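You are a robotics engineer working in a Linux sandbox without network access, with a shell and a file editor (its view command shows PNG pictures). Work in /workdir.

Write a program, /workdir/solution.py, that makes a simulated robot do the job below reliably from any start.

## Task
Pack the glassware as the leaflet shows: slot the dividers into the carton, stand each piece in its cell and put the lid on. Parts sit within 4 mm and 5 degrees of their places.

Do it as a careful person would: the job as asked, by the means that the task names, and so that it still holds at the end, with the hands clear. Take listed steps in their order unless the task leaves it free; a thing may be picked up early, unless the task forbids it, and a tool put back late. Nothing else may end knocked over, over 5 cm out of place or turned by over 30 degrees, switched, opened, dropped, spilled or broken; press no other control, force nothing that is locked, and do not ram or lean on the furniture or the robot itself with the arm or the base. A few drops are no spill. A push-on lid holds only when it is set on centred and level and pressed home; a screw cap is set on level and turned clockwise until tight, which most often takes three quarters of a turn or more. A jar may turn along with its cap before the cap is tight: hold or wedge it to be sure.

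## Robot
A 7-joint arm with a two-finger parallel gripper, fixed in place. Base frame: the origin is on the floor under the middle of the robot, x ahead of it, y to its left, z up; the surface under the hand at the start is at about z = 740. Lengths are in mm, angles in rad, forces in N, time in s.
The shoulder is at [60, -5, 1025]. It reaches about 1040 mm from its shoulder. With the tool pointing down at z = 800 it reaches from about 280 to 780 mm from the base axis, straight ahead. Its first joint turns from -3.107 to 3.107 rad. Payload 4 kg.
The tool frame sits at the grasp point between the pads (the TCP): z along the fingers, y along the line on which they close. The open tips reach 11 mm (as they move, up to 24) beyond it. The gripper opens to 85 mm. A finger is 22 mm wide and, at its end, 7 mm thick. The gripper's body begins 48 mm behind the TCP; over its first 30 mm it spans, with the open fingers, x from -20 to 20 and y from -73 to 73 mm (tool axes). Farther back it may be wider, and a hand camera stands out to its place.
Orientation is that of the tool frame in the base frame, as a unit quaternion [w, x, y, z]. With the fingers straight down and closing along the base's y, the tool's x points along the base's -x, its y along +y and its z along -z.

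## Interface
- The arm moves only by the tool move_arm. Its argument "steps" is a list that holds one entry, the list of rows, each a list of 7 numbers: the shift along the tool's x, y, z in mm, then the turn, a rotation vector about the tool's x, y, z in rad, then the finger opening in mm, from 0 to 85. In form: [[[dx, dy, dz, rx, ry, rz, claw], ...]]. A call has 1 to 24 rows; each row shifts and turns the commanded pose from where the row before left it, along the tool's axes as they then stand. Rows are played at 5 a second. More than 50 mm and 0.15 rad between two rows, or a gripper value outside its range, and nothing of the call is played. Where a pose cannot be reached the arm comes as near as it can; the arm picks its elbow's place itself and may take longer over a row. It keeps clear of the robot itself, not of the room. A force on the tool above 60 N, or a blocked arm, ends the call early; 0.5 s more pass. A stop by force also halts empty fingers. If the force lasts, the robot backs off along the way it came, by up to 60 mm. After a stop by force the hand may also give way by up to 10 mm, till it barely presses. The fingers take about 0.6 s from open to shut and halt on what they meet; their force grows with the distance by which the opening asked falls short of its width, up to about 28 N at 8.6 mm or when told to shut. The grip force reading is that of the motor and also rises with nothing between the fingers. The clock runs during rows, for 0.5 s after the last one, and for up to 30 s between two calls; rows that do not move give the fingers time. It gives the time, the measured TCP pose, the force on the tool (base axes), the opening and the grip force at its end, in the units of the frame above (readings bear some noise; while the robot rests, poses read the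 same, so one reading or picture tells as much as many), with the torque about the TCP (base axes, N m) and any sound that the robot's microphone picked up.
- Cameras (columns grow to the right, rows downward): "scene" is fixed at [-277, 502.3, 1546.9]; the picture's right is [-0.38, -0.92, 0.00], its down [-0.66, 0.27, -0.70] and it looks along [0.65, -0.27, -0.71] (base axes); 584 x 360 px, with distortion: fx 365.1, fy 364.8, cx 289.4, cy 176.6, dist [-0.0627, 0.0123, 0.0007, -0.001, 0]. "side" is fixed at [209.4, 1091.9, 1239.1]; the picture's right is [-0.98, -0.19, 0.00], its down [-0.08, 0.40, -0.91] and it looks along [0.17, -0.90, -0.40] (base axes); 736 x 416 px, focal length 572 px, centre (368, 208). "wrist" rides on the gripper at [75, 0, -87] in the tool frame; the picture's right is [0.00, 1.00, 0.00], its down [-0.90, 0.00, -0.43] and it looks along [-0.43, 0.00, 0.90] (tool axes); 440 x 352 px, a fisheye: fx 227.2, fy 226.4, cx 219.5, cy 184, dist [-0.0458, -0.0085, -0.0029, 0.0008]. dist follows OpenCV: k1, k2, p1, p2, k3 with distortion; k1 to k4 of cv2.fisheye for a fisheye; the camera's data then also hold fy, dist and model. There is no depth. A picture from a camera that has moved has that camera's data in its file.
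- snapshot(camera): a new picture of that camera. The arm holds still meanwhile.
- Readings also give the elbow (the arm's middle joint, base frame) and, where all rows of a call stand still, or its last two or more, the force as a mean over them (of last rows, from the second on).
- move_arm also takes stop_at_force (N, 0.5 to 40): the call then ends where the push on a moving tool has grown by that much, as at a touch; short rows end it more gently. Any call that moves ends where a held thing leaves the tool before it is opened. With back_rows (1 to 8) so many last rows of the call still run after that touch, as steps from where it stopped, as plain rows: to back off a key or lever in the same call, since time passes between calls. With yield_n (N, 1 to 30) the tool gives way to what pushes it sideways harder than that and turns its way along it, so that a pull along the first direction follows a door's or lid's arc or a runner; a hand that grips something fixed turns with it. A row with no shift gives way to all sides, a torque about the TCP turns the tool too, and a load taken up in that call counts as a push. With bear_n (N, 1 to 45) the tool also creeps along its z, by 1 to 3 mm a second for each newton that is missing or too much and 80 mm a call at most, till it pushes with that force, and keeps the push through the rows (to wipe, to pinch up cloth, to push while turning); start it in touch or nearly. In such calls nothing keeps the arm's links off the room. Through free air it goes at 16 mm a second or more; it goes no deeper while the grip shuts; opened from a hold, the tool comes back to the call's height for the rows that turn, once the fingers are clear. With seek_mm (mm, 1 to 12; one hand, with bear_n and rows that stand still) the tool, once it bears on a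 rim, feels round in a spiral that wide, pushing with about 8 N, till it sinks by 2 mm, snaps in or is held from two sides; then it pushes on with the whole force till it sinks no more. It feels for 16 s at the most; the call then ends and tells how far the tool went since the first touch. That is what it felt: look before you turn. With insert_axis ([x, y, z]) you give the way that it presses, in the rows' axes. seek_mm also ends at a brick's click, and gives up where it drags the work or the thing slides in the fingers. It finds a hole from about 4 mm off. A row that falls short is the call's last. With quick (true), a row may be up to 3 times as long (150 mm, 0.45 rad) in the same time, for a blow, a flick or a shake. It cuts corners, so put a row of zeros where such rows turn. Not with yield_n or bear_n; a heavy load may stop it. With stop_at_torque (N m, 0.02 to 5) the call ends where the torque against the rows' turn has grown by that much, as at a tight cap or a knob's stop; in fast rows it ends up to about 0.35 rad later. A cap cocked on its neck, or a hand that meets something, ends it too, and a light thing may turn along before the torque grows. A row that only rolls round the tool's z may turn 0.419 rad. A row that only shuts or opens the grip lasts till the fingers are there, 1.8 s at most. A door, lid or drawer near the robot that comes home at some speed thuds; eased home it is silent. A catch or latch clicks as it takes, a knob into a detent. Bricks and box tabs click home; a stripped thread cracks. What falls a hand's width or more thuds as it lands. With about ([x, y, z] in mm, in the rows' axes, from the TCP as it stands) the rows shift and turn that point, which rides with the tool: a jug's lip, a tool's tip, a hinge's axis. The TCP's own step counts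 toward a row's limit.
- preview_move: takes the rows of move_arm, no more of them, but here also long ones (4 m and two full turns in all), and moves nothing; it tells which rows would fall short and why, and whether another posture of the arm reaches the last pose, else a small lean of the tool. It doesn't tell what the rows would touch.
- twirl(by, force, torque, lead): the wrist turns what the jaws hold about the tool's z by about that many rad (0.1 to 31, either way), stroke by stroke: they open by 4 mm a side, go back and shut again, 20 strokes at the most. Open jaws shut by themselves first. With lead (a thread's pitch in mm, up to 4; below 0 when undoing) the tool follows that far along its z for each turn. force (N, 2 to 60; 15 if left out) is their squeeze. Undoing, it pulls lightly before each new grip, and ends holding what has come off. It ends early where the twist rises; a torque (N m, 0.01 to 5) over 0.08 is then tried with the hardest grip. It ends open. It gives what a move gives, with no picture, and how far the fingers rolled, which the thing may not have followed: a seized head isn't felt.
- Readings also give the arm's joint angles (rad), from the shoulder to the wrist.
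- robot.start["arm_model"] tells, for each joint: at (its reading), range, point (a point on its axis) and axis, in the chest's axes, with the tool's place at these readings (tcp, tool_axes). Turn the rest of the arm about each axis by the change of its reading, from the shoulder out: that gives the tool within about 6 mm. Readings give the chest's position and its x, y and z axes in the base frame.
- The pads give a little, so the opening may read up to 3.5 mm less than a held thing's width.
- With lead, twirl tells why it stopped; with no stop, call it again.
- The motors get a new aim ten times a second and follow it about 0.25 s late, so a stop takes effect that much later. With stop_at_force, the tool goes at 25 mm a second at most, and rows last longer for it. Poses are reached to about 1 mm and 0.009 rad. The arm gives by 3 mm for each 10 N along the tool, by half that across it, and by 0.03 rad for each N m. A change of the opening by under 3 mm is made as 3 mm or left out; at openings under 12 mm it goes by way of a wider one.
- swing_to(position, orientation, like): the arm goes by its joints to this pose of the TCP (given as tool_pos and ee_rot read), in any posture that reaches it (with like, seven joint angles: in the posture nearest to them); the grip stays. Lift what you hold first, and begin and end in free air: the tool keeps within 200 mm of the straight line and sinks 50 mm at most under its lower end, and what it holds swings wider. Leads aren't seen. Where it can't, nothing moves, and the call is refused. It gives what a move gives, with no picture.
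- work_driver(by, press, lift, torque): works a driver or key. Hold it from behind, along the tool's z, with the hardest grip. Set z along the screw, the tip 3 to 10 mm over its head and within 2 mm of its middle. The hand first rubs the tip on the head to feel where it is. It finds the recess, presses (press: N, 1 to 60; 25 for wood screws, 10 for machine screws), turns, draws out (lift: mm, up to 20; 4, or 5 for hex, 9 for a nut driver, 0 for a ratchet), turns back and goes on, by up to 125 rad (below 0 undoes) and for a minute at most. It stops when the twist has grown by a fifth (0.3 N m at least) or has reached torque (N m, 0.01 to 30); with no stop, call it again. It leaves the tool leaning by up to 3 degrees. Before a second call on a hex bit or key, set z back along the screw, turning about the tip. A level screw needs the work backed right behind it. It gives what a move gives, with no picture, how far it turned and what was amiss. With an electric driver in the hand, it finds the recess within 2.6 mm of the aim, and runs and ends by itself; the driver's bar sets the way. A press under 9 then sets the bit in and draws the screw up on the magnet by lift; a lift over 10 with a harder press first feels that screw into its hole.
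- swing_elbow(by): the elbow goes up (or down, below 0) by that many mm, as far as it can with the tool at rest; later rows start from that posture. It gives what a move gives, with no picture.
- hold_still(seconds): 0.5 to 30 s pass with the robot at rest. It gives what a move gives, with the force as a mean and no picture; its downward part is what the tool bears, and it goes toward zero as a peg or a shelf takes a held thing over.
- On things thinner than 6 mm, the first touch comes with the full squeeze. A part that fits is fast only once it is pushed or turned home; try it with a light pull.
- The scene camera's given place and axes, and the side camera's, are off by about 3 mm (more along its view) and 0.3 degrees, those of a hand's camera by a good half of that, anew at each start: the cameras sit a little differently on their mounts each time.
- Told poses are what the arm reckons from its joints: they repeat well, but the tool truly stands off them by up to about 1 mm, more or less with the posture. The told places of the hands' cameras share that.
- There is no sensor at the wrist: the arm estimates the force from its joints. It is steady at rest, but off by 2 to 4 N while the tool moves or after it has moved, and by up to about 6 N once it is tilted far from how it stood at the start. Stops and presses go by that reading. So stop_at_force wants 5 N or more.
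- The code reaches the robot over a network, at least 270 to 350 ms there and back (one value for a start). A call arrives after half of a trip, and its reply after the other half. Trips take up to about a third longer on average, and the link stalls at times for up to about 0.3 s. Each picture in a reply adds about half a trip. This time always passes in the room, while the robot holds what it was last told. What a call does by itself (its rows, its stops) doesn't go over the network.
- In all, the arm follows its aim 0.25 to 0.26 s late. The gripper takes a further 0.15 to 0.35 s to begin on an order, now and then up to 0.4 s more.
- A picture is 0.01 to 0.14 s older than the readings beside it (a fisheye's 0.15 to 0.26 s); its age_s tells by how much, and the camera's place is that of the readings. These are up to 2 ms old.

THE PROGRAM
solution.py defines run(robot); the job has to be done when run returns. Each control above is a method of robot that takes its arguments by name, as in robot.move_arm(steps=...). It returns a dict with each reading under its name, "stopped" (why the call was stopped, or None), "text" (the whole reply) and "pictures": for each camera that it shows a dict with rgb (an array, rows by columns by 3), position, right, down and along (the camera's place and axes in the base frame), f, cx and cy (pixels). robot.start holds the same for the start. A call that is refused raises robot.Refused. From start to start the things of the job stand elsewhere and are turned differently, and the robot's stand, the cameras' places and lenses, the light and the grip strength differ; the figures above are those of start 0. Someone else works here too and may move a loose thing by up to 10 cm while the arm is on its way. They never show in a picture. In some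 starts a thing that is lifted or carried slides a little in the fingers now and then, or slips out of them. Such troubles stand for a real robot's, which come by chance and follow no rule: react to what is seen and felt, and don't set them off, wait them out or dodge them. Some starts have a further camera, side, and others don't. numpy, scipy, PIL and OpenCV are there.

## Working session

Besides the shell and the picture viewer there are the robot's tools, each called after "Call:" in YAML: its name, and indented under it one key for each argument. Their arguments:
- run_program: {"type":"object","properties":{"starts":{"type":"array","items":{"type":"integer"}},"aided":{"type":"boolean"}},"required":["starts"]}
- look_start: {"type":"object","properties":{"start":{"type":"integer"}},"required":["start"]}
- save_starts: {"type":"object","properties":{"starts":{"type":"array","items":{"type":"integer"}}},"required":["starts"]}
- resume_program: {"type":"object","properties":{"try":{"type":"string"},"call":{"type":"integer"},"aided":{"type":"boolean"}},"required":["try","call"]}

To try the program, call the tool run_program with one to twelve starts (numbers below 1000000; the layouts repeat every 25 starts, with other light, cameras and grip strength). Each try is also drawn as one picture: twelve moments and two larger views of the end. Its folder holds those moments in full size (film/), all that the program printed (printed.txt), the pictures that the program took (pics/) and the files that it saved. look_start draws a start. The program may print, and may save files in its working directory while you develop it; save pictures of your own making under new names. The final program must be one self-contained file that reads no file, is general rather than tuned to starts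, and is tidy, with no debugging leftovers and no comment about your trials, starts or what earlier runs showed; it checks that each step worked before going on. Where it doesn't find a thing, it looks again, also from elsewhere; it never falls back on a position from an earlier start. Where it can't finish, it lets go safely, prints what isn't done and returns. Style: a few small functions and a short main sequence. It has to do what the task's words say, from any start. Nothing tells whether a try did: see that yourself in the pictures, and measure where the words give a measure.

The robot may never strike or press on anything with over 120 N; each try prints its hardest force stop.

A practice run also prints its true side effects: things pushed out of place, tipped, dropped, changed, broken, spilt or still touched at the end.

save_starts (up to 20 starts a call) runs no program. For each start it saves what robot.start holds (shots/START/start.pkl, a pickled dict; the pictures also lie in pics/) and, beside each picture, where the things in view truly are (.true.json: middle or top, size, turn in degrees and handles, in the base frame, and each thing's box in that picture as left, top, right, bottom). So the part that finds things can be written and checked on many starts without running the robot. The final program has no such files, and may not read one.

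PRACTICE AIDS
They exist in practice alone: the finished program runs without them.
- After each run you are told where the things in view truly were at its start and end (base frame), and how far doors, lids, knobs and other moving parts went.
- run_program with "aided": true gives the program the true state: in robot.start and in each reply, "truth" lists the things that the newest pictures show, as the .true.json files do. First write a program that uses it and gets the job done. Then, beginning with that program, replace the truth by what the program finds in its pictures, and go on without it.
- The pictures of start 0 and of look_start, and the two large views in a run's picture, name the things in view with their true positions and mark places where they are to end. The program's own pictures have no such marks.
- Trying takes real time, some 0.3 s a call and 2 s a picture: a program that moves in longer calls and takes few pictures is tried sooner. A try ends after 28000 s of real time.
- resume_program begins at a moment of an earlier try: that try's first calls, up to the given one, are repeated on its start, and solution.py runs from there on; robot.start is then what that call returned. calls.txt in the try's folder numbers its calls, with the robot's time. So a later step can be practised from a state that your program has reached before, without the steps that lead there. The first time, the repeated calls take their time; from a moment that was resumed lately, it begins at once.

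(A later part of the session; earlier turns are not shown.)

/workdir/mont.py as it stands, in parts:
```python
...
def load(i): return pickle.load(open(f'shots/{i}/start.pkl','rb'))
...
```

View /workdir/v/scene0.png

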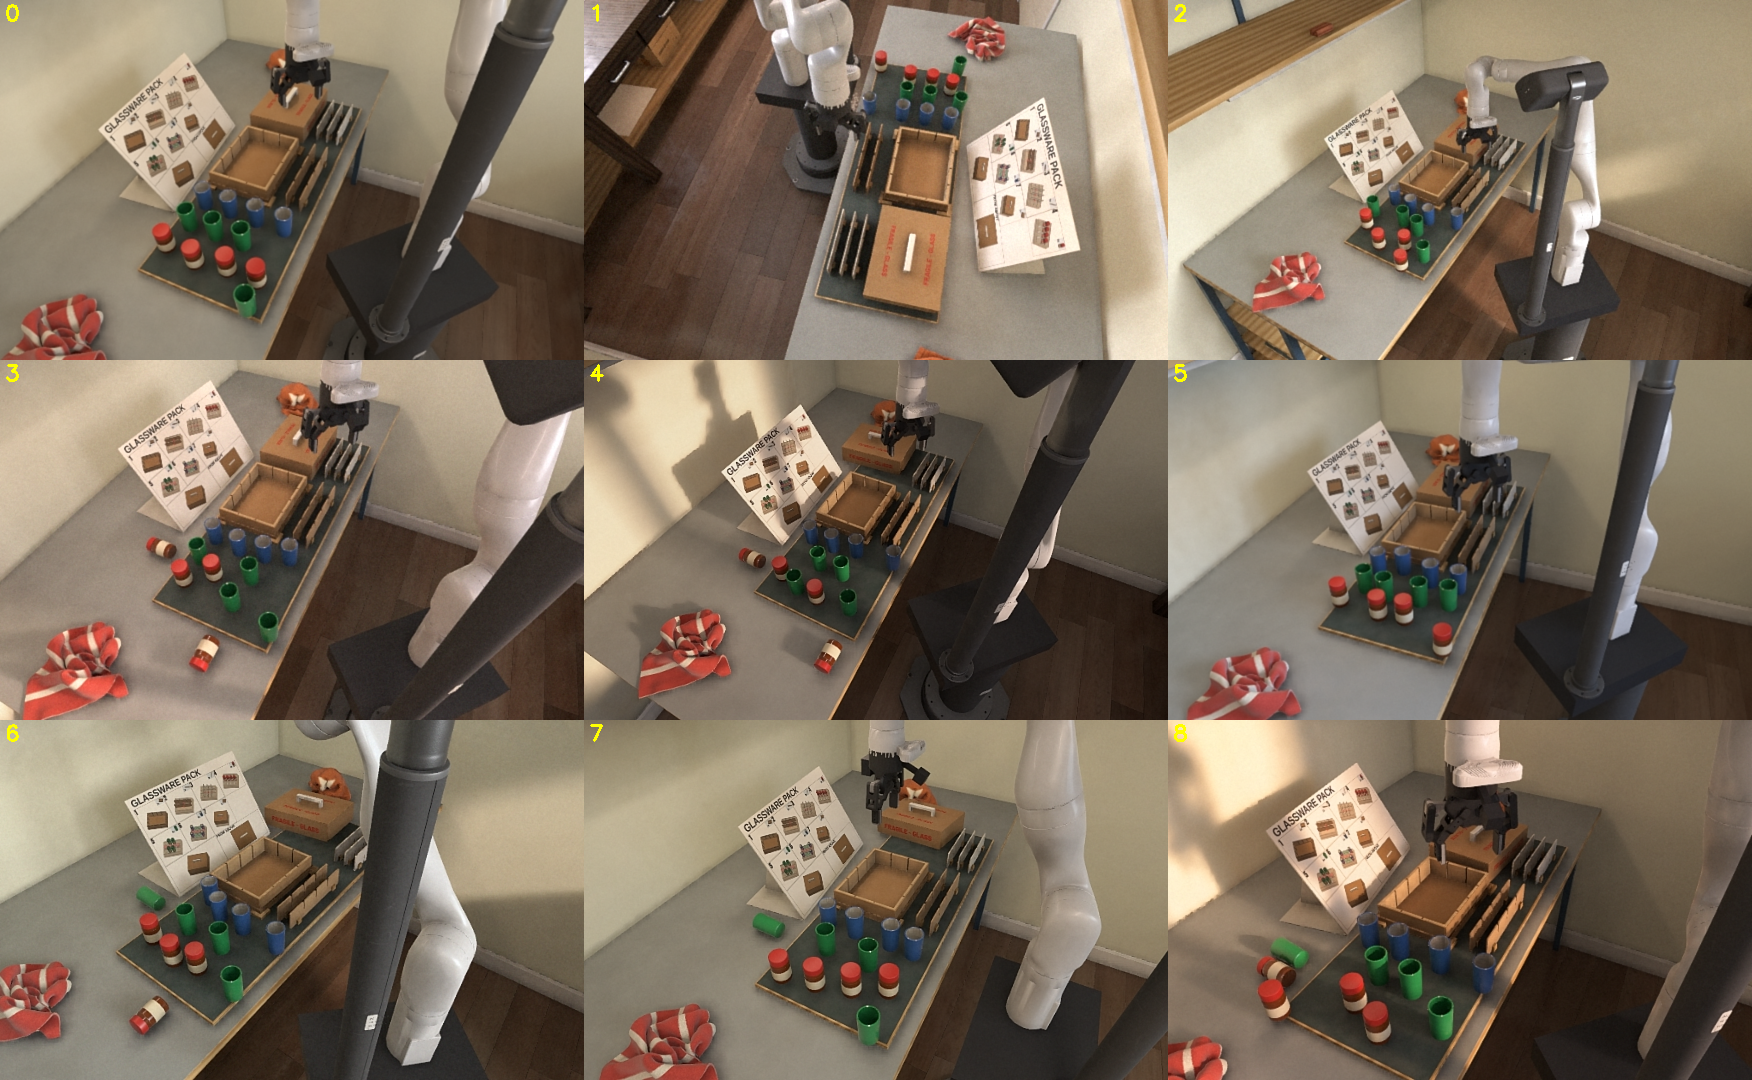

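View /workdir/v/0_side.png

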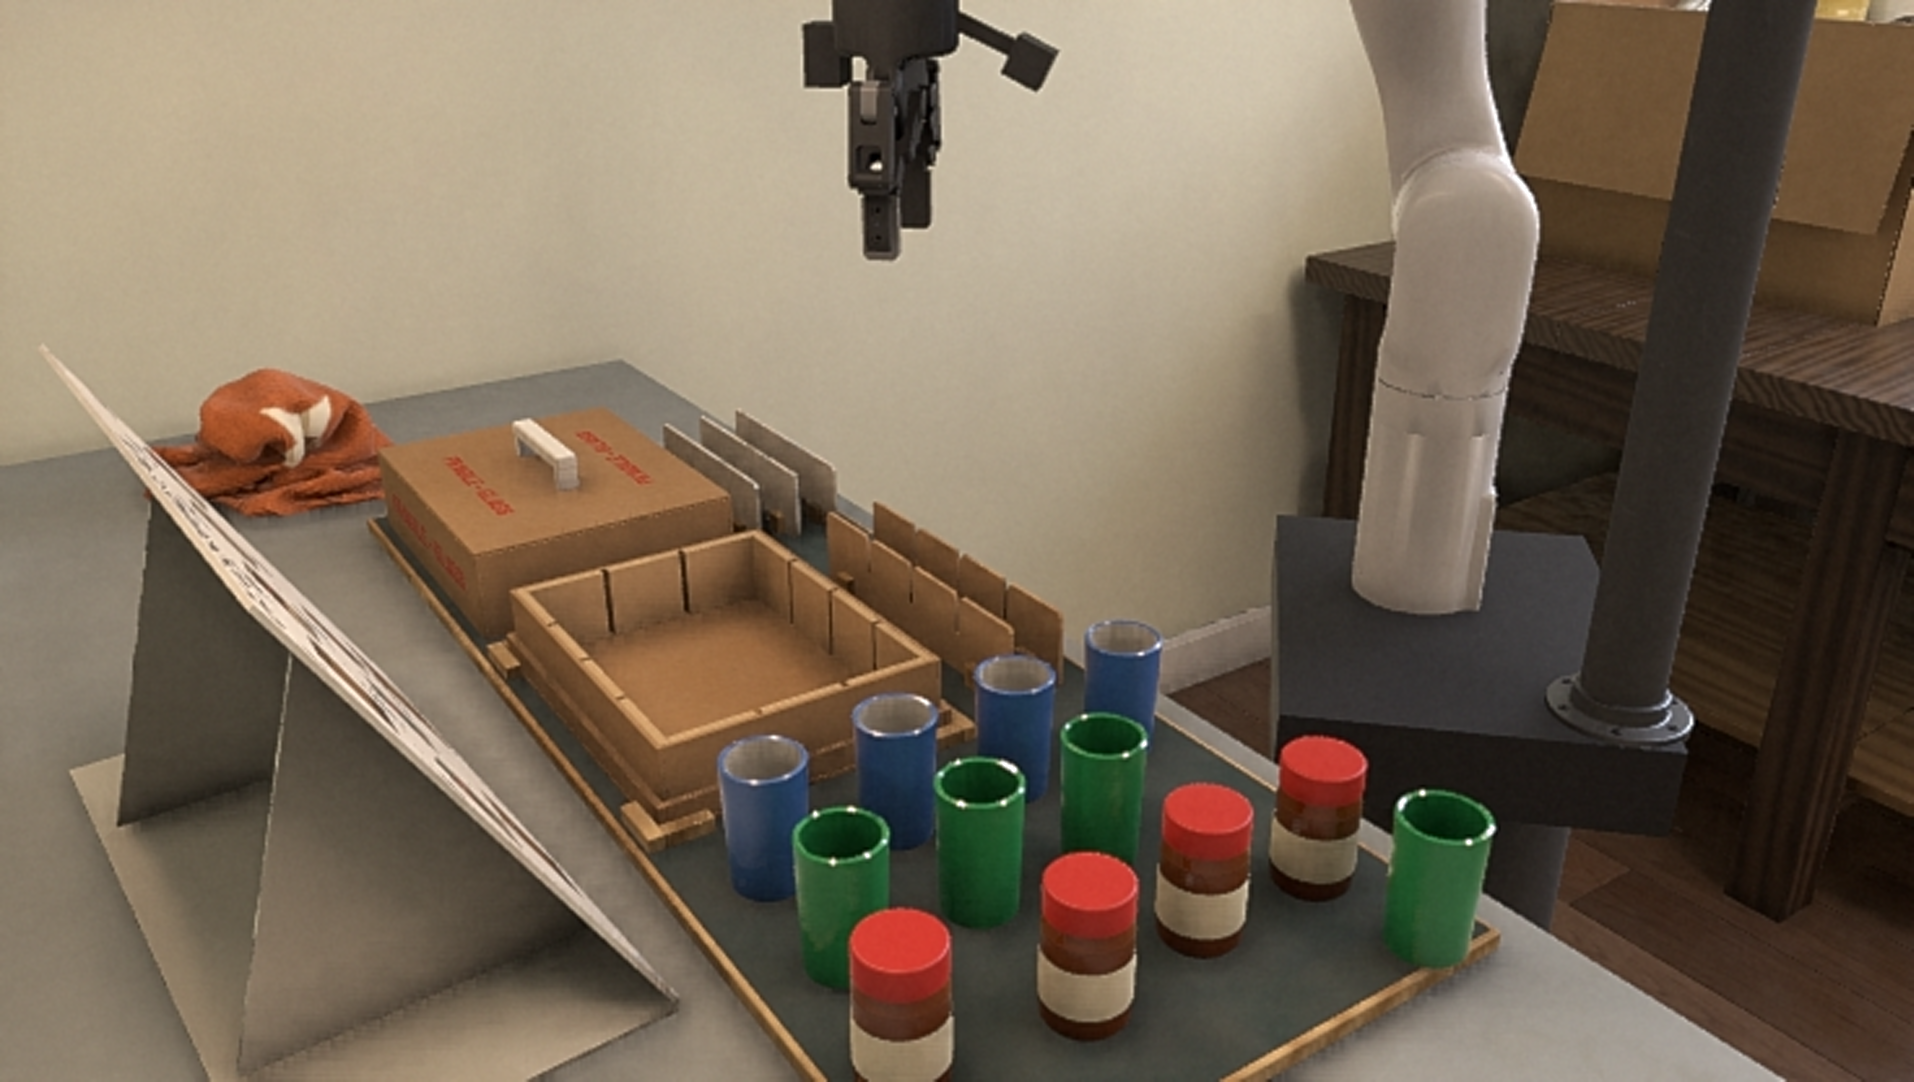

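View /workdir/v/0_scene.png

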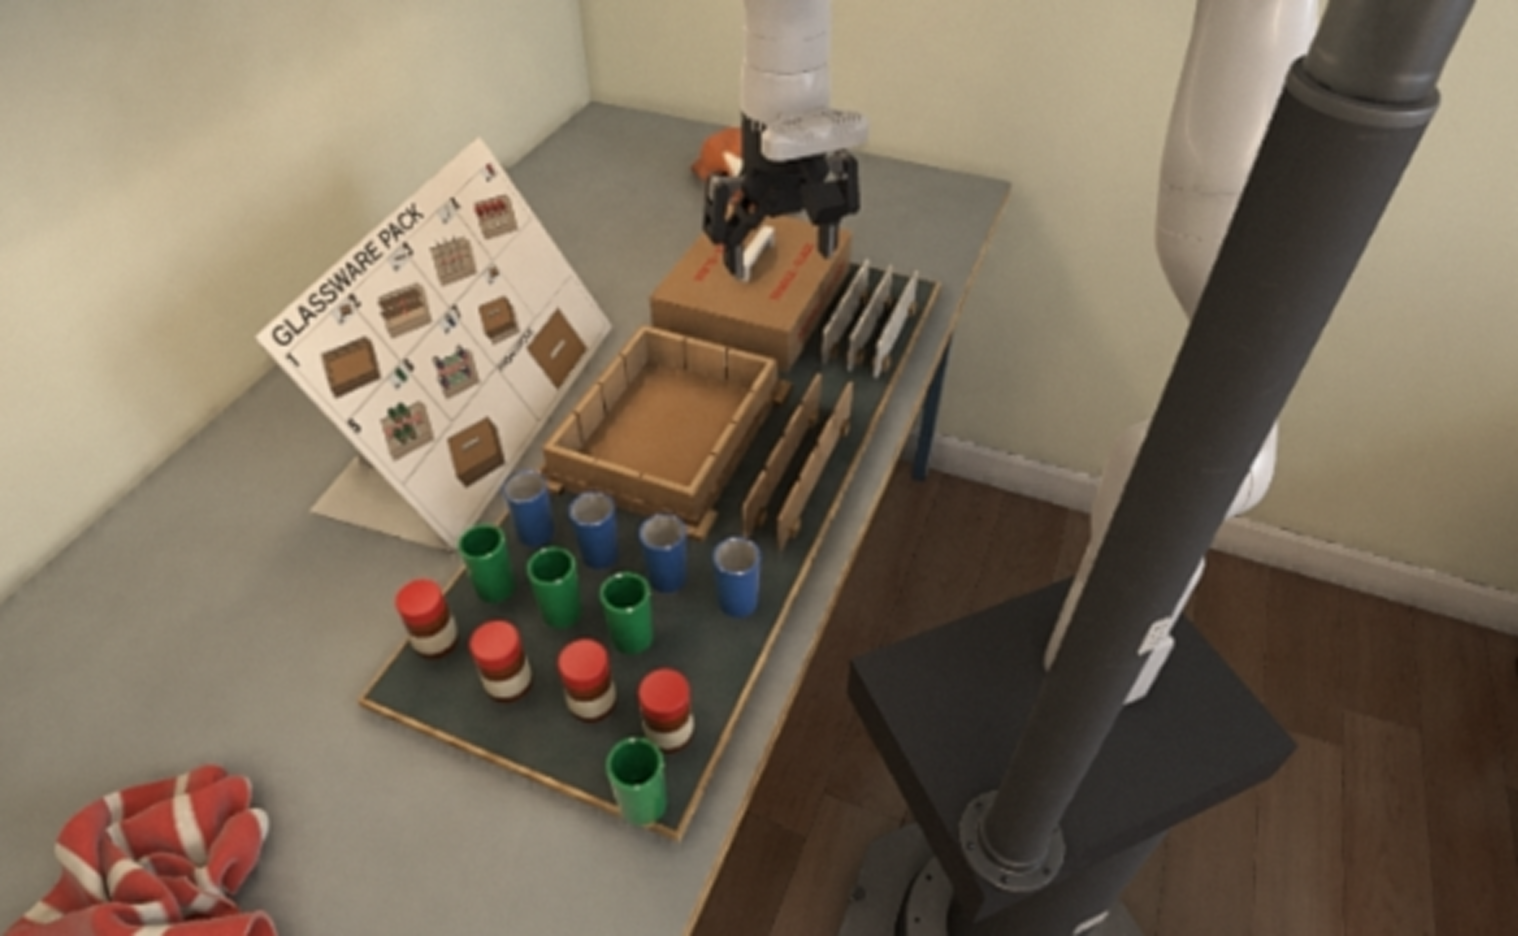

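View /workdir/v/scene9.png

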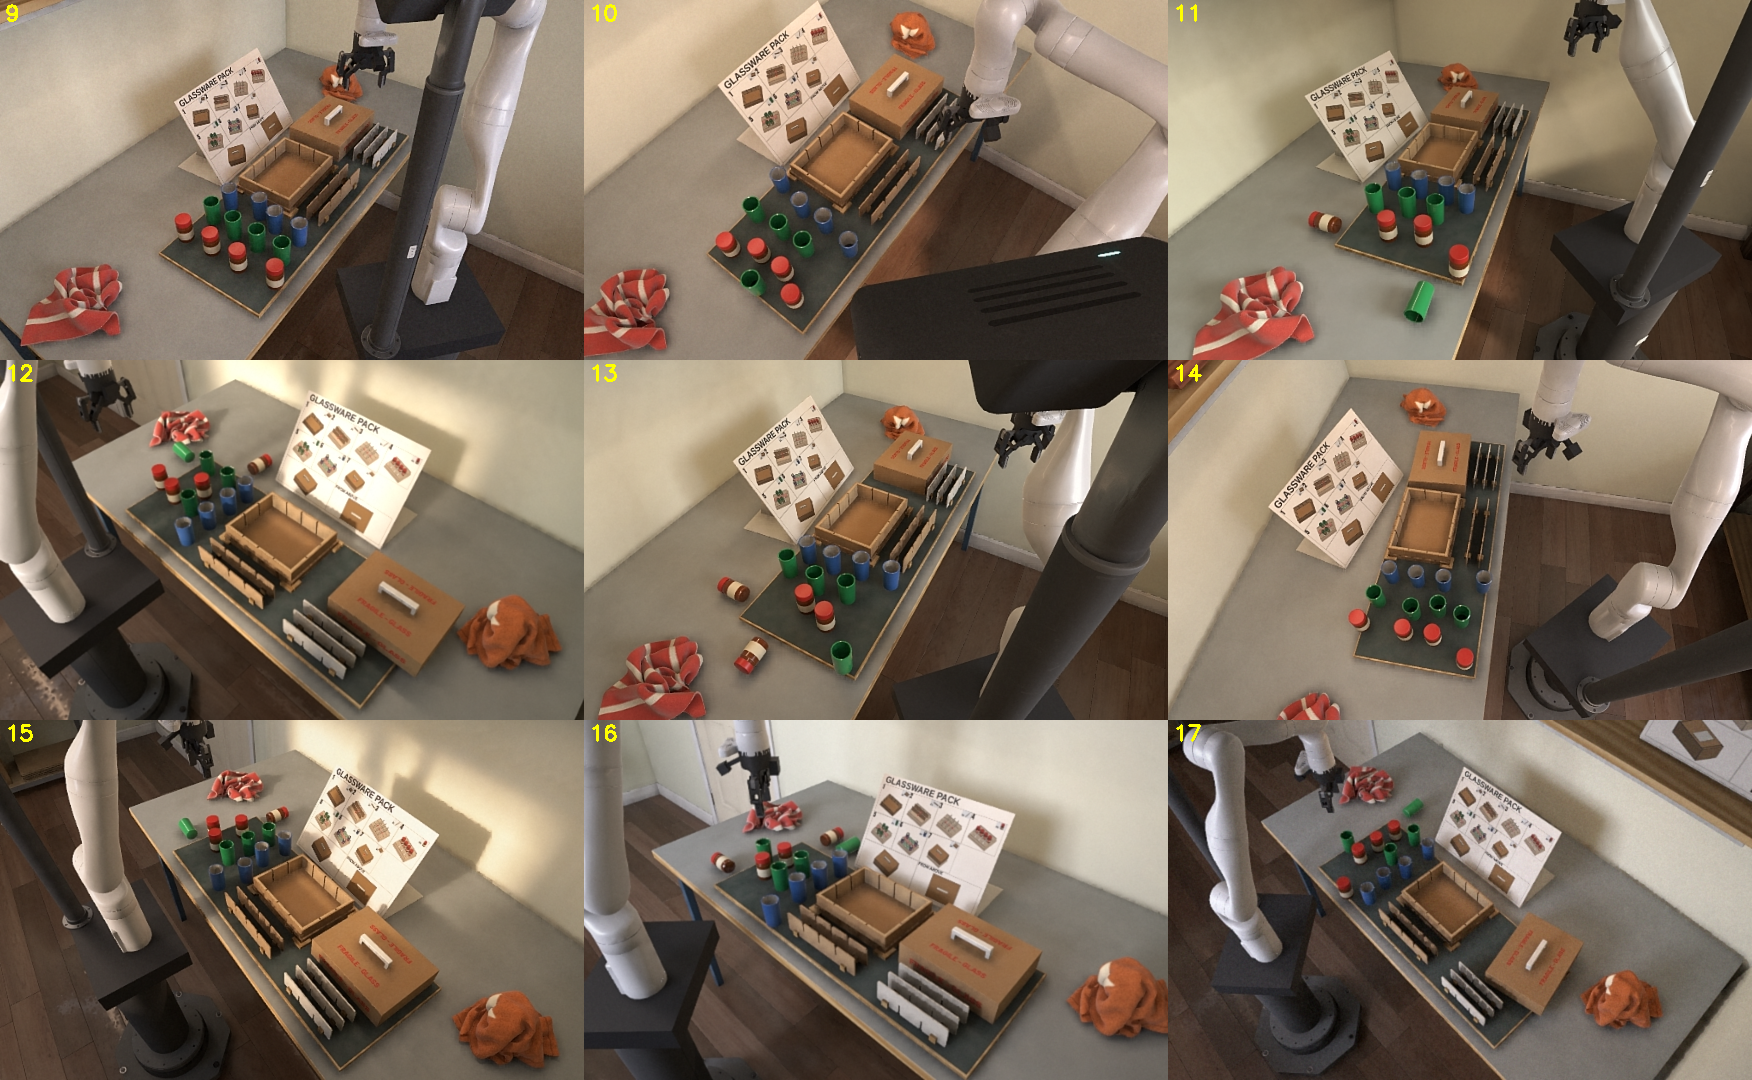

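View /workdir/v/scene18.png

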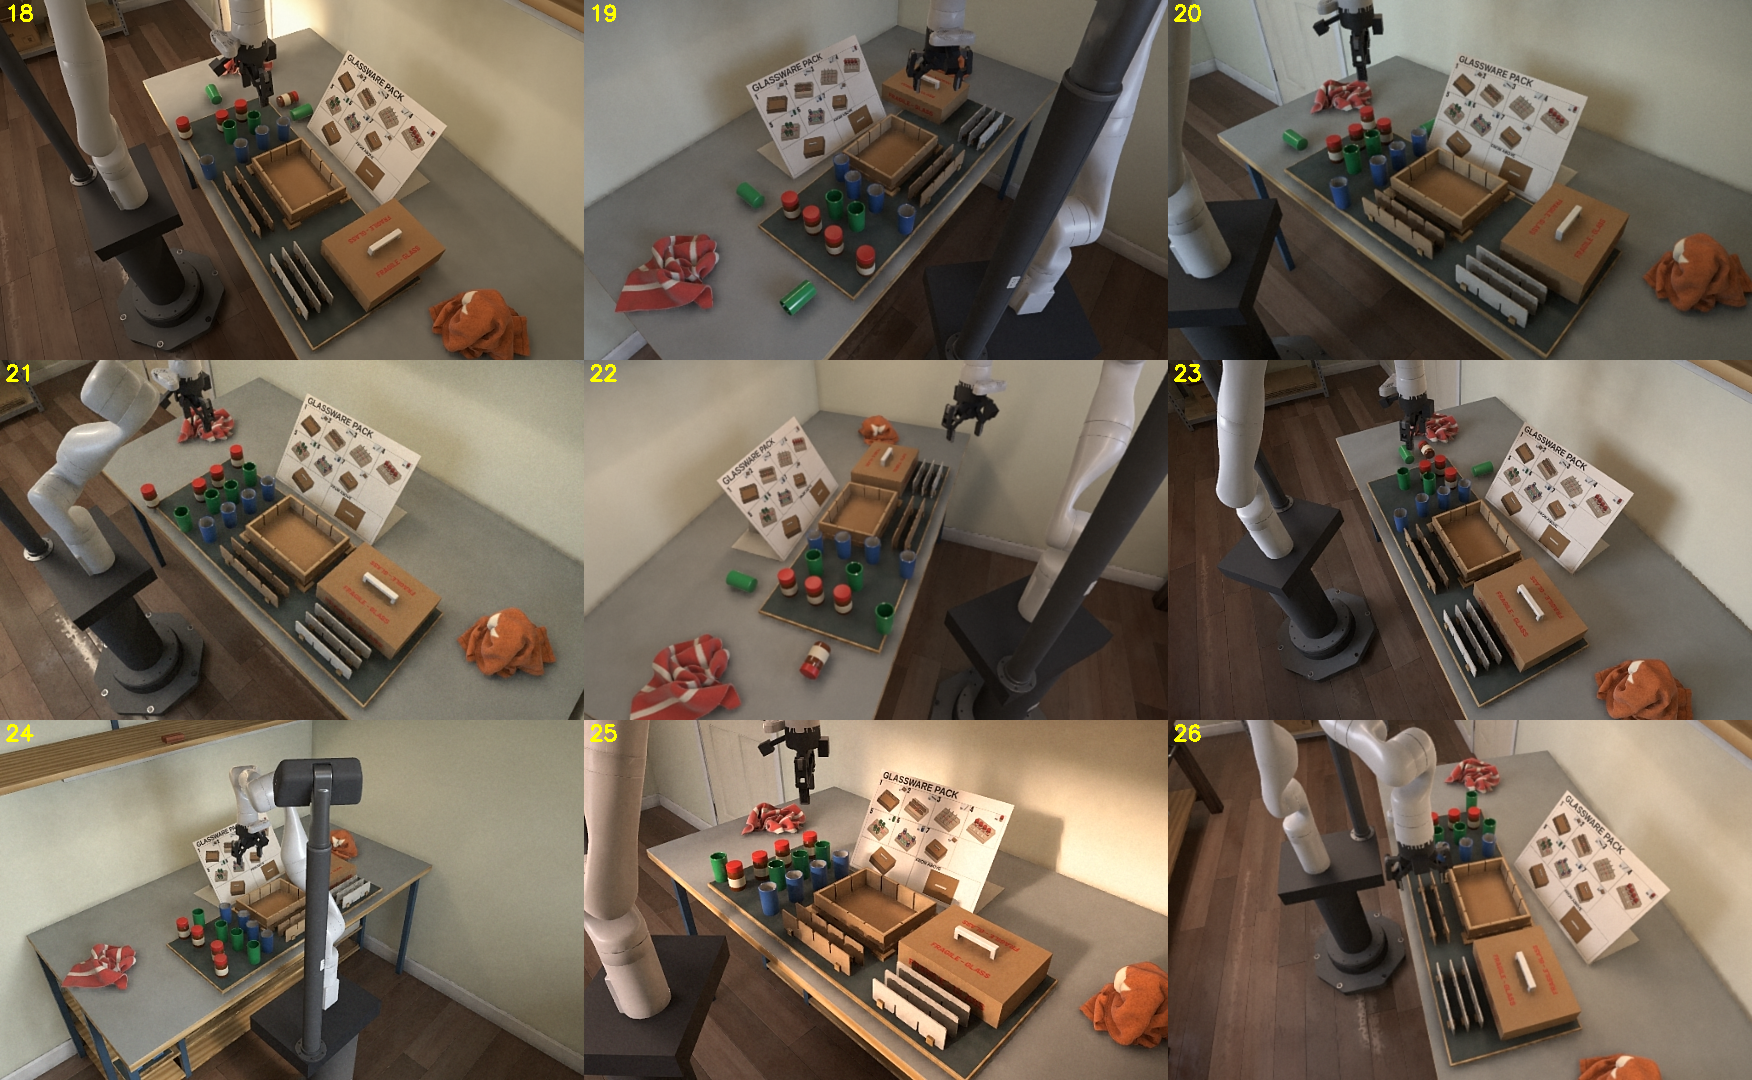

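```bash
cd /workdir; cat > tr.py <<'E'
import json,glob,numpy as np
def truth(i):
    out=[]
    for f in glob.glob(f'shots/{i}/pics/*.true.json'):
        for t in json.load(open(f))['things']:
            t.pop('box',None)
            if t not in out: out.append(t)
    return out
if __name__=='__main__':
  for i in range(40):
    T=truth(i)
    L=[t for t in T if t['name'].startswith('long')]
    print('==',i,len(T),L[0]['centre'],L[0]['yaw'],{t['name'] for t in T}-{'long divider strip','short divider strip','small beaker','cordial glass','spice jar'})
    for t in T:
        if t['tilt'] or abs(t['centre'][2]-(782 if 'strip' in t['name'] else 792))>1: print('    ',t['name'],t['centre'],t['size'],t['yaw'],t['tilt'],{k:v for k,v in t.items() if k not in ('name','centre','size','yaw','tilt')})
E
python3 tr.py
```

```text
== 0 16 [389.0, 148.0, 782.0] -45.0 set()
== 1 16 [370.0, 330.0, 782.0] 0.0 set()
== 2 16 [495.0, 184.0, 782.0] -45.0 set()
== 3 16 [530.0, 78.0, 782.0] -45.0 set()
     spice jar [239.0, 503.0, 762.0] [44.0, 44.0, 76.0] -132.0 90 {'foot_top_z': [732.0, 792.0]}
     spice jar [594.0, 553.0, 762.0] [44.0, 44.0, 76.0] 135.0 90 {'foot_top_z': [735.0, 789.0]}
== 4 16 [424.0, 113.0, 782.0] -45.0 set()
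     spice jar [66.0, 476.0, 762.0] [44.0, 44.0, 76.0] 46.0 90 {'foot_top_z': [736.0, 788.0]}
     spice jar [449.0, 628.0, 762.0] [44.0, 44.0, 76.0] 135.0 90 {'foot_top_z': [735.0, 789.0]}
== 5 16 [460.0, 148.0, 782.0] -45.0 set()
== 6 16 [495.0, 113.0, 782.0] -45.0 set()
     cordial glass [579.0, 566.0, 762.0] [46.0, 46.0, 76.0] -47.0 89 {'foot_top_z': [729.0, 794.0]}
     spice jar [194.0, 534.0, 762.0] [44.0, 44.0, 76.0] 48.0 90 {'foot_top_z': [738.0, 786.0]}
== 7 16 [330.0, -220.0, 782.0] -90.0 set()
     cordial glass [719.0, 58.0, 762.0] [46.0, 46.0, 76.0] 89.0 89 {'foot_top_z': [729.0, 795.0]}
== 8 16 [460.0, 148.0, 782.0] -45.0 set()
     cordial glass [519.0, 646.0, 762.0] [46.0, 46.0, 76.0] -45.0 89 {'foot_top_z': [732.0, 791.0]}
== 9 16 [389.0, 148.0, 782.0] -45.0 set()
== 10 16 [495.0, 113.0, 782.0] -45.0 set()
== 11 16 [460.0, 219.0, 782.0] -45.0 set()
     cordial glass [119.0, 609.0, 762.0] [46.0, 46.0, 76.0] 50.0 89 {'foot_top_z': [729.0, 795.0]}
== 12 16 [320.0, 330.0, 782.0] 0.0 set()
     cordial glass [-200.0, 588.0, 762.0] [46.0, 46.0, 76.0] -96.0 89 {'foot_top_z': [731.0, 793.0]}
== 13 16 [530.0, 7.0, 782.0] -45.0 set()
     spice jar [314.0, 508.0, 762.0] [44.0, 44.0, 76.0] -133.0 90 {'foot_top_z': [738.0, 786.0]}
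== 14 16 [495.0, 113.0, 782.0] -45.0 set()
== 15 16 [330.0, -170.0, 782.0] -90.0 set()
     cordial glass [387.0, 336.0, 762.0] [46.0, 46.0, 76.0] 177.0 89 {'foot_top_z': [729.0, 795.0]}
== 16 16 [460.0, 78.0, 782.0] -45.0 set()
     cordial glass [523.0, 546.0, 761.0] [46.0, 46.0, 76.0] -43.0 89 {'foot_top_z': [734.0, 789.0]}
     spice jar [129.0, 469.0, 762.0] [44.0, 44.0, 76.0] -135.0 90 {'foot_top_z': [732.0, 791.0]}
== 17 16 [495.0, 42.0, 782.0] -45.0 set()
     cordial glass [474.0, 621.0, 762.0] [46.0, 46.0, 76.0] -39.0 89 {'foot_top_z': [733.0, 791.0]}
== 18 16 [330.0, -220.0, 782.0] -90.0 set()
     cordial glass [468.0, 310.0, 762.0] [46.0, 46.0, 76.0] 82.0 89 {'foot_top_z': [738.0, 786.0]}
     cordial glass [700.0, 51.0, 762.0] [46.0, 46.0, 76.0] 88.0 89 {'foot_top_z': [729.0, 794.0]}
== 19 16 [424.0, 113.0, 782.0] -45.0 set()
     cordial glass [104.0, 524.0, 762.0] [46.0, 46.0, 76.0] 40.0 89 {'foot_top_z': [729.0, 795.0]}
     cordial glass [430.0, 665.0, 762.0] [46.0, 46.0, 76.0] 134.0 89 {'foot_top_z': [729.0, 795.0]}
== 20 16 [495.0, 42.0, 782.0] -45.0 set()
     cordial glass [167.0, 464.0, 762.0] [46.0, 46.0, 76.0] -134.0 89 {'foot_top_z': [733.0, 791.0]}
     cordial glass [595.0, 504.0, 762.0] [46.0, 46.0, 76.0] -60.0 89 {'foot_top_z': [734.0, 789.0]}
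== 21 16 [330.0, -370.0, 782.0] -90.0 set()
== 22 16 [460.0, 148.0, 782.0] -45.0 set()
     cordial glass [475.0, 695.0, 761.0] [46.0, 46.0, 76.0] 126.0 89 {'foot_top_z': [734.0, 789.0]}
     spice jar [165.0, 579.0, 762.0] [44.0, 44.0, 76.0] -137.0 90 {'foot_top_z': [732.0, 791.0]}
== 23 16 [530.0, 78.0, 782.0] -45.0 set()
     cordial glass [276.0, 557.0, 761.0] [46.0, 46.0, 76.0] -144.0 89 {'foot_top_z': [734.0, 789.0]}
     cordial glass [591.0, 568.0, 762.0] [46.0, 46.0, 76.0] 135.0 89 {'foot_top_z': [729.0, 794.0]}
     spice jar [340.0, 615.0, 762.0] [44.0, 44.0, 76.0] 46.0 90 {'foot_top_z': [731.0, 793.0]}
== 24 16 [330.0, -220.0, 782.0] -90.0 set()
== 25 16 [389.0, 148.0, 782.0] -45.0 set()
== 26 16 [370.0, 330.0, 782.0] 0.0 set()
== 27 16 [495.0, 184.0, 782.0] -45.0 set()
== 28 16 [530.0, 78.0, 782.0] -45.0 set()
     spice jar [239.0, 503.0, 762.0] [44.0, 44.0, 76.0] -132.0 90 {'foot_top_z': [732.0, 792.0]}
     spice jar [594.0, 553.0, 762.0] [44.0, 44.0, 76.0] 135.0 90 {'foot_top_z': [735.0, 789.0]}
== 29 16 [424.0, 113.0, 782.0] -45.0 set()
     spice jar [66.0, 476.0, 762.0] [44.0, 44.0, 76.0] 46.0 90 {'foot_top_z': [736.0, 788.0]}
     spice jar [449.0, 628.0, 762.0] [44.0, 44.0, 76.0] 135.0 90 {'foot_top_z': [735.0, 789.0]}
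== 30 16 [460.0, 148.0, 782.0] -45.0 set()
== 31 16 [495.0, 113.0, 782.0] -45.0 set()
     cordial glass [579.0, 566.0, 762.0] [46.0, 46.0, 76.0] -47.0 89 {'foot_top_z': [729.0, 794.0]}
     spice jar [194.0, 534.0, 762.0] [44.0, 44.0, 76.0] 48.0 90 {'foot_top_z': [738.0, 786.0]}
== 32 16 [330.0, -220.0, 782.0] -90.0 set()
     cordial glass [719.0, 58.0, 762.0] [46.0, 46.0, 76.0] 89.0 89 {'foot_top_z': [729.0, 795.0]}
== 33 16 [460.0, 148.0, 782.0] -45.0 set()
     cordial glass [519.0, 646.0, 762.0] [46.0, 46.0, 76.0] -45.0 89 {'foot_top_z': [732.0, 791.0]}
== 34 16 [389.0, 148.0, 782.0] -45.0 set()
== 35 16 [495.0, 113.0, 782.0] -45.0 set()
== 36 16 [460.0, 219.0, 782.0] -45.0 set()
     cordial glass [119.0, 609.0, 762.0] [46.0, 46.0, 76.0] 50.0 89 {'foot_top_z': [729.0, 795.0]}
== 37 16 [320.0, 330.0, 782.0] 0.0 set()
     cordial glass [-200.0, 588.0, 762.0] [46.0, 46.0, 76.0] -96.0 89 {'foot_top_z': [731.0, 793.0]}
== 38 16 [530.0, 7.0, 782.0] -45.0 set()
     spice jar [314.0, 508.0, 762.0] [44.0, 44.0, 76.0] -133.0 90 {'foot_top_z': [738.0, 786.0]}
== 39 16 [495.0, 113.0, 782.0] -45.0 set()
```

```bash
cd /workdir; cat > k.py <<'E'
from tr import *
import matplotlib; matplotlib.use('Agg')
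E
python3 -c "import matplotlib" ; cat > k.py <<'E'
from tr import *
for i in range(25):
    T=truth(i)
    L=[t for t in T if t['name'].startswith('long')]
    a=np.radians(L[0]['yaw']); u=np.array([np.cos(a),np.sin(a)]); v=np.array([-u[1],u[0]])
    o=np.array(L[0]['centre'][:2])
    K=lambda p:(round((np.array(p[:2])-o)@u),round((np.array(p[:2])-o)@v))
    print(i,'robot',K([0,0]),L[0]['yaw'],' '.join(t['name'][:2]+str(K(t['centre'])).replace(' ','')+('L%d'%((t['yaw']-L[0]['yaw']+180)%360-180) if t['tilt'] else '') for t in T))
E
python3 k.py; pip list 2>/dev/null
```

```text
0 robot (-170, -380) -45.0 lo(0,0) lo(-1,40) sh(284,-10) sh(284,25) sh(285,60) sm(-195,16) sm(-196,95) sm(-195,175) sm(-196,255) co(-426,7) co(-275,95) co(-276,175) co(-275,255) sp(-356,15) sp(-356,95) sp(-368,179)
1 robot (-370, -330) 0.0 lo(0,0) lo(0,40) sh(285,-10) sh(285,25) sh(285,60) sm(-202,-20) sm(-195,95) sm(-195,175) sm(-195,255) co(-437,264) co(-275,95) co(-275,175) co(-270,281) sp(-402,-21) sp(-355,95) sp(-355,175)
2 robot (-220, -480) -45.0 lo(0,0) lo(0,40) sh(285,-11) sh(285,25) sh(285,60) sm(-175,-13) sm(-206,89) sm(-194,175) sm(-180,260) co(-366,10) co(-274,95) co(-260,166) co(-270,294) sp(-435,54) sp(-355,95) sp(-394,177)
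3 robot (-320, -430) -45.0 lo(0,0) lo(1,40) sh(286,-10) sh(286,25) sh(285,60) sm(-175,26) sm(-194,95) sm(-204,171) sm(-194,255) co(-398,-22) co(-274,95) co(-364,101) co(-275,255) sp(-506,95)L-87 sp(-291,381)L-180 sp(-306,190)
4 robot (-220, -380) -45.0 lo(0,0) lo(1,40) sh(285,-9) sh(285,25) sh(285,60) sm(-172,-25) sm(-181,98) sm(-195,175) sm(-194,255) co(-366,21) co(-275,95) co(-274,175) co(-375,190) sp(-510,4)L91 sp(-377,121) sp(-346,382)L-180
5 robot (-221, -430) -45.0 lo(0,0) lo(-1,40) sh(284,-10) sh(284,25) sh(285,60) sm(-196,15) sm(-196,95) sm(-170,189) sm(-196,255) co(-262,18) co(-276,95) co(-288,189) co(-276,255) sp(-411,-21) sp(-348,106) sp(-356,175)
6 robot (-270, -430) -45.0 lo(0,0) lo(0,40) sh(284,-10) sh(285,25) sh(285,60) sm(-194,-14) sm(-195,95) sm(-195,175) sm(-163,238) co(-359,-22) co(-275,95) co(-278,209) co(-261,380)L-2 sp(-511,85)L93 sp(-355,95) sp(-372,160)
7 robot (-220, -330) -90.0 lo(0,0) lo(0,40) sh(285,-10) sh(285,25) sh(285,60) sm(-195,15) sm(-192,77) sm(-195,175) sm(-195,255) co(-437,9) co(-275,95) co(-277,209) co(-278,389)L179 sp(-320,21) sp(-355,95) sp(-379,175)
8 robot (-221, -430) -45.0 lo(0,0) lo(-1,40) sh(284,-10) sh(284,25) sh(285,60) sm(-195,-27) sm(-190,76) sm(-196,175) sm(-196,255) co(-331,-3) co(-276,95) co(-276,175) co(-310,394)L0 sp(-440,300) sp(-392,95) sp(-356,175)
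9 robot (-170, -380) -45.0 lo(0,0) lo(-1,40) sh(284,-10) sh(284,25) sh(285,60) sm(-195,16) sm(-196,95) sm(-177,161) sm(-196,255) co(-276,16) co(-275,95) co(-276,175) co(-266,260) sp(-344,-11) sp(-356,95) sp(-352,188)
10 robot (-270, -430) -45.0 lo(0,0) lo(0,40) sh(284,-10) sh(285,25) sh(285,60) sm(-209,3) sm(-195,95) sm(-195,175) sm(-171,274) co(-422,128) co(-275,95) co(-275,175) co(-281,268) sp(-390,31) sp(-355,95) sp(-355,175)
11 robot (-170, -480) -45.0 lo(0,0) lo(0,40) sh(284,-10) sh(285,25) sh(285,60) sm(-209,32) sm(-195,95) sm(-196,175) sm(-186,264) co(-517,35)L95 co(-276,95) co(-275,175) co(-291,267) sp(-416,-18) sp(-355,95) sp(-370,186)
12 robot (-320, -330) 0.0 lo(0,0) lo(0,40) sh(285,-10) sh(285,25) sh(285,60) sm(-195,15) sm(-195,95) sm(-195,175) sm(-195,245) co(-520,258)L-96 co(-275,95) co(-378,248) co(-268,240) sp(-436,107) sp(-355,95) sp(-304,169)
13 robot (-370, -380) -45.0 lo(0,0) lo(1,40) sh(286,-10) sh(286,25) sh(285,60) sm(-168,12) sm(-177,96) sm(-195,175) sm(-194,255) co(-426,4) co(-260,91) co(-274,175) co(-261,274) sp(-507,202)L-88 sp(-355,95) sp(-334,166)
14 robot (-270, -430) -45.0 lo(0,0) lo(0,40) sh(284,-10) sh(285,25) sh(285,60) sm(-180,-20) sm(-195,95) sm(-195,175) sm(-195,255) co(-293,26) co(-275,95) co(-295,166) co(-275,276) sp(-403,0) sp(-355,95) sp(-355,175)
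15 robot (-170, -330) -90.0 lo(0,0) lo(0,40) sh(285,-10) sh(285,25) sh(285,60) sm(-195,15) sm(-172,101) sm(-204,182) sm(-206,273) co(-506,57)L-93 co(-275,95) co(-275,175) co(-275,255) sp(-422,122) sp(-355,95) sp(-369,204)
16 robot (-270, -380) -45.0 lo(0,0) lo(0,40) sh(285,-11) sh(285,25) sh(285,60) sm(-167,-14) sm(-195,95) sm(-195,174) sm(-195,255) co(-419,142) co(-275,94) co(-275,175) co(-286,375)L2 sp(-511,42)L-90 sp(-355,95) sp(-356,175)
17 robot (-320, -380) -45.0 lo(0,0) lo(-1,40) sh(284,-10) sh(284,25) sh(285,60) sm(-195,16) sm(-208,93) sm(-195,175) sm(-204,286) co(-429,99) co(-424,395)L6 co(-276,175) co(-289,292) sp(-268,-28) sp(-356,95) sp(-355,175)
18 robot (-220, -330) -90.0 lo(0,0) lo(0,40) sh(285,-10) sh(285,25) sh(285,60) sm(-166,-29) sm(-177,90) sm(-195,175) sm(-195,255) co(-530,138)L172 co(-275,95) co(-274,185) co(-271,370)L178 sp(-374,-32) sp(-337,96) sp(-355,175)
19 robot (-220, -380) -45.0 lo(0,0) lo(1,40) sh(285,-9) sh(285,25) sh(285,60) sm(-202,-10) sm(-194,95) sm(-195,175) sm(-165,245) co(-517,64)L85 co(-275,95) co(-280,165) co(-386,395)L179 sp(-361,-8) sp(-366,89) sp(-355,175)
20 robot (-320, -380) -45.0 lo(0,0) lo(-1,40) sh(284,-10) sh(284,25) sh(285,60) sm(-185,-16) sm(-180,109) sm(-188,188) sm(-190,275) co(-530,66)L-89 co(-275,95) co(-288,182) co(-256,397)L-15 sp(-410,264) sp(-356,95) sp(-355,175)
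21 robot (-370, -330) -90.0 lo(0,0) lo(0,40) sh(285,-10) sh(285,25) sh(285,60) sm(-195,15) sm(-195,95) sm(-195,175) sm(-195,255) co(-280,-13) co(-275,95) co(-264,162) co(-287,258) sp(-438,-33) sp(-344,97) sp(-355,175)
22 robot (-221, -430) -45.0 lo(0,0) lo(-1,40) sh(284,-10) sh(284,25) sh(285,60) sm(-185,-26) sm(-165,85) sm(-176,173) sm(-196,255) co(-373,-24) co(-276,95) co(-270,219) co(-376,397)L171 sp(-513,96)L-92 sp(-356,95) sp(-356,175)
23 robot (-320, -430) -45.0 lo(0,0) lo(1,40) sh(286,-10) sh(286,25) sh(285,60) sm(-163,6) sm(-194,95) sm(-194,175) sm(-194,255) co(-518,159)L-99 co(-350,87) co(-284,159) co(-303,390)L-180 sp(-514,245)L91 sp(-275,241) sp(-355,175)
24 robot (-220, -330) -90.0 lo(0,0) lo(0,40) sh(285,-10) sh(285,25) sh(285,60) sm(-195,15) sm(-195,95) sm(-178,165) sm(-195,255) co(-267,5) co(-264,99) co(-275,175) co(-292,296) sp(-389,31) sp(-355,95) sp(-354,215)Traceback (most recent call last):
  File "<string>", line 1, in <module>
    import matplotlib
ModuleNotFoundError: No module named 'matplotlib'
```

```bash
cd /workdir; pip list 2>/dev/null | head -30; python3 --version; cat > solution.py <<'E'
import numpy as np, pickle
from scipy.spatial.transform import Rotation as Rot
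def Rq(q): return Rot.from_quat([q[1],q[2],q[3],q[0]]).as_matrix()
def down(yaw,tilt=0):
    R=Rot.from_euler('z',yaw).as_matrix()@np.diag([-1.,1,-1])
    return R@Rot.from_euler('y',tilt).as_matrix()
class Arm:
    def __init__(s,robot):
        s.r=robot; s.last=robot.start; s.g=85; s.log=[]
        s.p=np.array(s.last['tool_pos']); s.R=Rq(s.last['ee_rot'])
    def go(s,p,R,g=None,**k):
        if g is not None: s.g=g
        p=np.array(p,float)
        rv=Rot.from_matrix(s.R.T@R).as_rotvec()
        n=int(max(1,np.ceil(np.linalg.norm(p-s.p)/45),np.ceil(np.linalg.norm(rv)/0.14)))
        rows=[];Rc=s.R
        for i in range(n):
            rows.append([*(Rc.T@(p-s.p)/n),*(rv/n),s.g]); Rc=Rc@Rot.from_rotvec(rv/n).as_matrix()
        for i in range(0,n,24):
            s.last=s.r.move_arm(steps=[[[float(x) for x in r] for r in rows[i:i+24]]],**k)
        s.p=p;s.R=R
        print(s.last['text'], list(s.last.get('pictures',{})))
        print('err',np.array(s.last['tool_pos'])-p,Rot.from_matrix(R.T@Rq(s.last['ee_rot'])).as_rotvec())
    def snap(s,c='wrist'):
        r=s.r.snapshot(camera=c); s.log.append(r); return r
def run(robot):
    print([m for m in dir(robot) if m[0]!='_'])
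    print(robot.start.get('truth'))
    a=Arm(robot)
    o=np.array([389,148,0.]); u=np.array([.7071,-.7071,0]); v=np.array([.7071,.7071,0]); z=np.array([0,0,1.])
    K=lambda U,V,Z:o+U*u+V*v+Z*z
    y=np.pi/4
    for P,yaw,t in [((0,150,1050),y,0),((0,200,1000),y,0),((0,200,1000),y,-0.4),((-100,260,1000),y,-0.2),((100,260,1000),y,-0.2),((0,260,930),y,-0.2),((0,170,900),y,0),((0,0,900),y,0),((285,0,900),y,0),((285,170,950),y,0),((-280,120,1000),y,0)]:
        a.go(K(*P),down(yaw,t)); r=a.snap(); print(r['text'])
    pickle.dump(a.log,open('log.pkl','wb'))
E
```

```text
Python 3.13.15
```

Call:
run_program:
  starts: [0]
  aided: true

```text
start 0: the program ran to its end; ended at 28 s after 22 calls; force stops 0; side effects: none; picture: runs/004_start0/film.png
truly, at the start (base frame, mm): long divider strip middle [389.0, 148.0, 782.0], turned -45.0 degrees; long divider strip middle [417.0, 177.0, 782.0], turned -45.0 degrees; short divider strip middle [583.0, -60.0, 782.0], turned -45.0 degrees; short divider strip middle [608.0, -35.0, 782.0], turned -45.0 degrees; short divider strip middle [633.0, -11.0, 782.0], turned -45.0 degrees; small beaker middle [262.0, 297.0, 792.0], turned -45.0 degrees; small beaker middle [318.0, 354.0, 792.0], turned -45.0 degrees; small beaker middle [375.0, 410.0, 792.0], turned -45.0 degrees; small beaker middle [431.0, 467.0, 792.0], turned -45.0 degrees; cordial glass middle [93.0, 454.0, 792.0], turned 172.0 degrees; cordial glass middle [262.0, 410.0, 792.0], turned -45.0 degrees; cordial glass middle [318.0, 467.0, 792.0], turned -45.0 degrees; cordial glass middle [375.0, 523.0, 792.0], turned -45.0 degrees; spice jar middle [148.0, 410.0, 792.0], turned -45.0 degrees; spice jar middle [205.0, 467.0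, 792.0], turned -45.0 degrees; spice jar middle [255.0, 535.0, 792.0], turned -87.0 degrees
truly, at the end (base frame, mm): long divider strip middle [389.0, 148.0, 782.0], turned -45.0 degrees; long divider strip middle [417.0, 177.0, 782.0], turned -45.0 degrees; short divider strip middle [583.0, -60.0, 782.0], turned -45.0 degrees; short divider strip middle [608.0, -35.0, 782.0], turned -45.0 degrees; short divider strip middle [633.0, -11.0, 782.0], turned -45.0 degrees; small beaker middle [262.0, 297.0, 792.0], turned -45.0 degrees; small beaker middle [318.0, 354.0, 792.0], turned -45.0 degrees; small beaker middle [375.0, 410.0, 792.0], turned -45.0 degrees; small beaker middle [431.0, 467.0, 792.0], turned -45.0 degrees; cordial glass middle [93.0, 454.0, 792.0], turned 172.0 degrees; cordial glass middle [262.0, 410.0, 792.0], turned -45.0 degrees; cordial glass middle [318.0, 467.0, 792.0], turned -45.0 degrees; cordial glass middle [375.0, 523.0, 792.0], turned -45.0 degrees; spice jar middle [148.0, 410.0, 792.0], turned -45.0 degrees; spice jar middle [205.0, 467.0, 792.0], turned -45.0 degrees; spice jar middle [255.0, 535.0, 792.0], turned -87.0 degrees
ut the tool's z of: [6.283, -0.349]
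chest position: [-0.1, 0.0, 1024.7]
chest axes: [[1.0, 0.0, 0.0], [0.0, 1.0, 0.0], [0.0, 0.0, 1.0]] []
err [-0.107  0.693 -0.4  ] [ 0.00153038 -0.00369465 -0.00049262]
taken
time: 17.9
tool_pos: [388.0, 147.9, 899.5]
ee_rot: [0.002, -0.383, 0.924, -0.001]
wrist_force: [1.7, -1.3, 0.6]
moment: [0.15, 0.24, -0.03]
grip_width: 85.3
grip_force: 0.0
joint angles: [-0.436, 0.74, -1.358, 1.986, 0.822, 1.126, 2.646]
elbow: [308.1, -127.2, 1340.1]
joints allow a turn about the tool's z of: [6.283, -0.873]
chest position: [-0.1, 0.0, 1024.7]
chest axes: [[1.0, 0.0, 0.0], [0.0, 1.0, 0.0], [0.0, 0.0, 1.0]] []
err [-1.  -0.1 -0.5] [ 0.0033777  -0.00292947 -0.00049262]
taken
time: 21.4
tool_pos: [576.2, -39.8, 898.9]
ee_rot: [-0.001, -0.382, 0.924, 0.002]
wrist_force: [-0.1, 1.6, 2.1]
moment: [-0.37, -0.13, 0.07]
grip_width: 85.3
grip_force: 0.1
joint angles: [-0.604, 1.504, -2.046, 1.445, 1.559, 2.049, 3.063]
elbow: [397.0, -250.0, 1058.0]
out of reach, approached as far as the arm can: row 7 (row 7: joint 6, 7 at its end (1 is at the shoulder); short by 19.0 mm and 0.0 rad)
joints allow a turn about the tool's z of: [6.109, 0.0]
chest position: [-0.1, 0.0, 1024.7]
chest axes: [[1.0, 0.0, 0.0], [0.0, 1.0, 0.0], [0.0, 0.0, 1.0]] []
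err [-14.3235  13.7235  -1.1   ] [-0.00446155  0.00031707  0.00135522]
taken
time: 22.9
tool_pos: [589.9, -23.1, 905.9]
ee_rot: [0.0, -0.378, 0.926, 0.0]
wrist_force: [-0.6, 1.4, -0.1]
moment: [-0.2, -0.27, -0.05]
grip_width: 85.3
grip_force: 0.0
joint angles: [-0.552, 1.491, -2.046, 1.388, 1.574, 2.051, 3.06]
elbow: [408.9, -232.0, 1063.9]
out of reach, approached as far as the arm can: row 1 (row 1: joint 6, 7 at its end (1 is at the shoulder); short by 23.0 mm and 0.0 rad)
joints allow a turn about the tool's z of: [6.109, 0.0]
chest position: [-0.1, 0.0, 1024.7]
chest axes: [[1.0, 0.0, 0.0], [0.0, 1.0, 0.0], [0.0, 0.0, 1.0]] []
err [-120.8305  -89.7835  -44.1   ] [0.         0.         0.01027499]
taken
time: 27.5
tool_pos: [159.1, 345.8, 954.0]
ee_rot: [0.002, -0.378, 0.926, -0.002]
wrist_force: [-0.8, 0.9, 0.1]
moment: [-0.28, -0.17, -0.04]
grip_width: 85.3
grip_force: 0.1
joint angles: [0.384, 0.859, -1.651, 1.888, 0.869, 1.429, 1.669]
elbow: [355.9, 106.0, 1305.1]
joints allow a turn about the tool's z of: [5.585, -1.745]
chest position: [-0.1, 0.0, 1024.7]
chest axes: [[1.0, 0.0, 0.0], [0.0, 1.0, 0.0], [0.0, 0.0, 1.0]] []
err [-116.764  -85.04   -46.   ] [ 0.00522532 -0.0021644   0.01027496]
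taken
```

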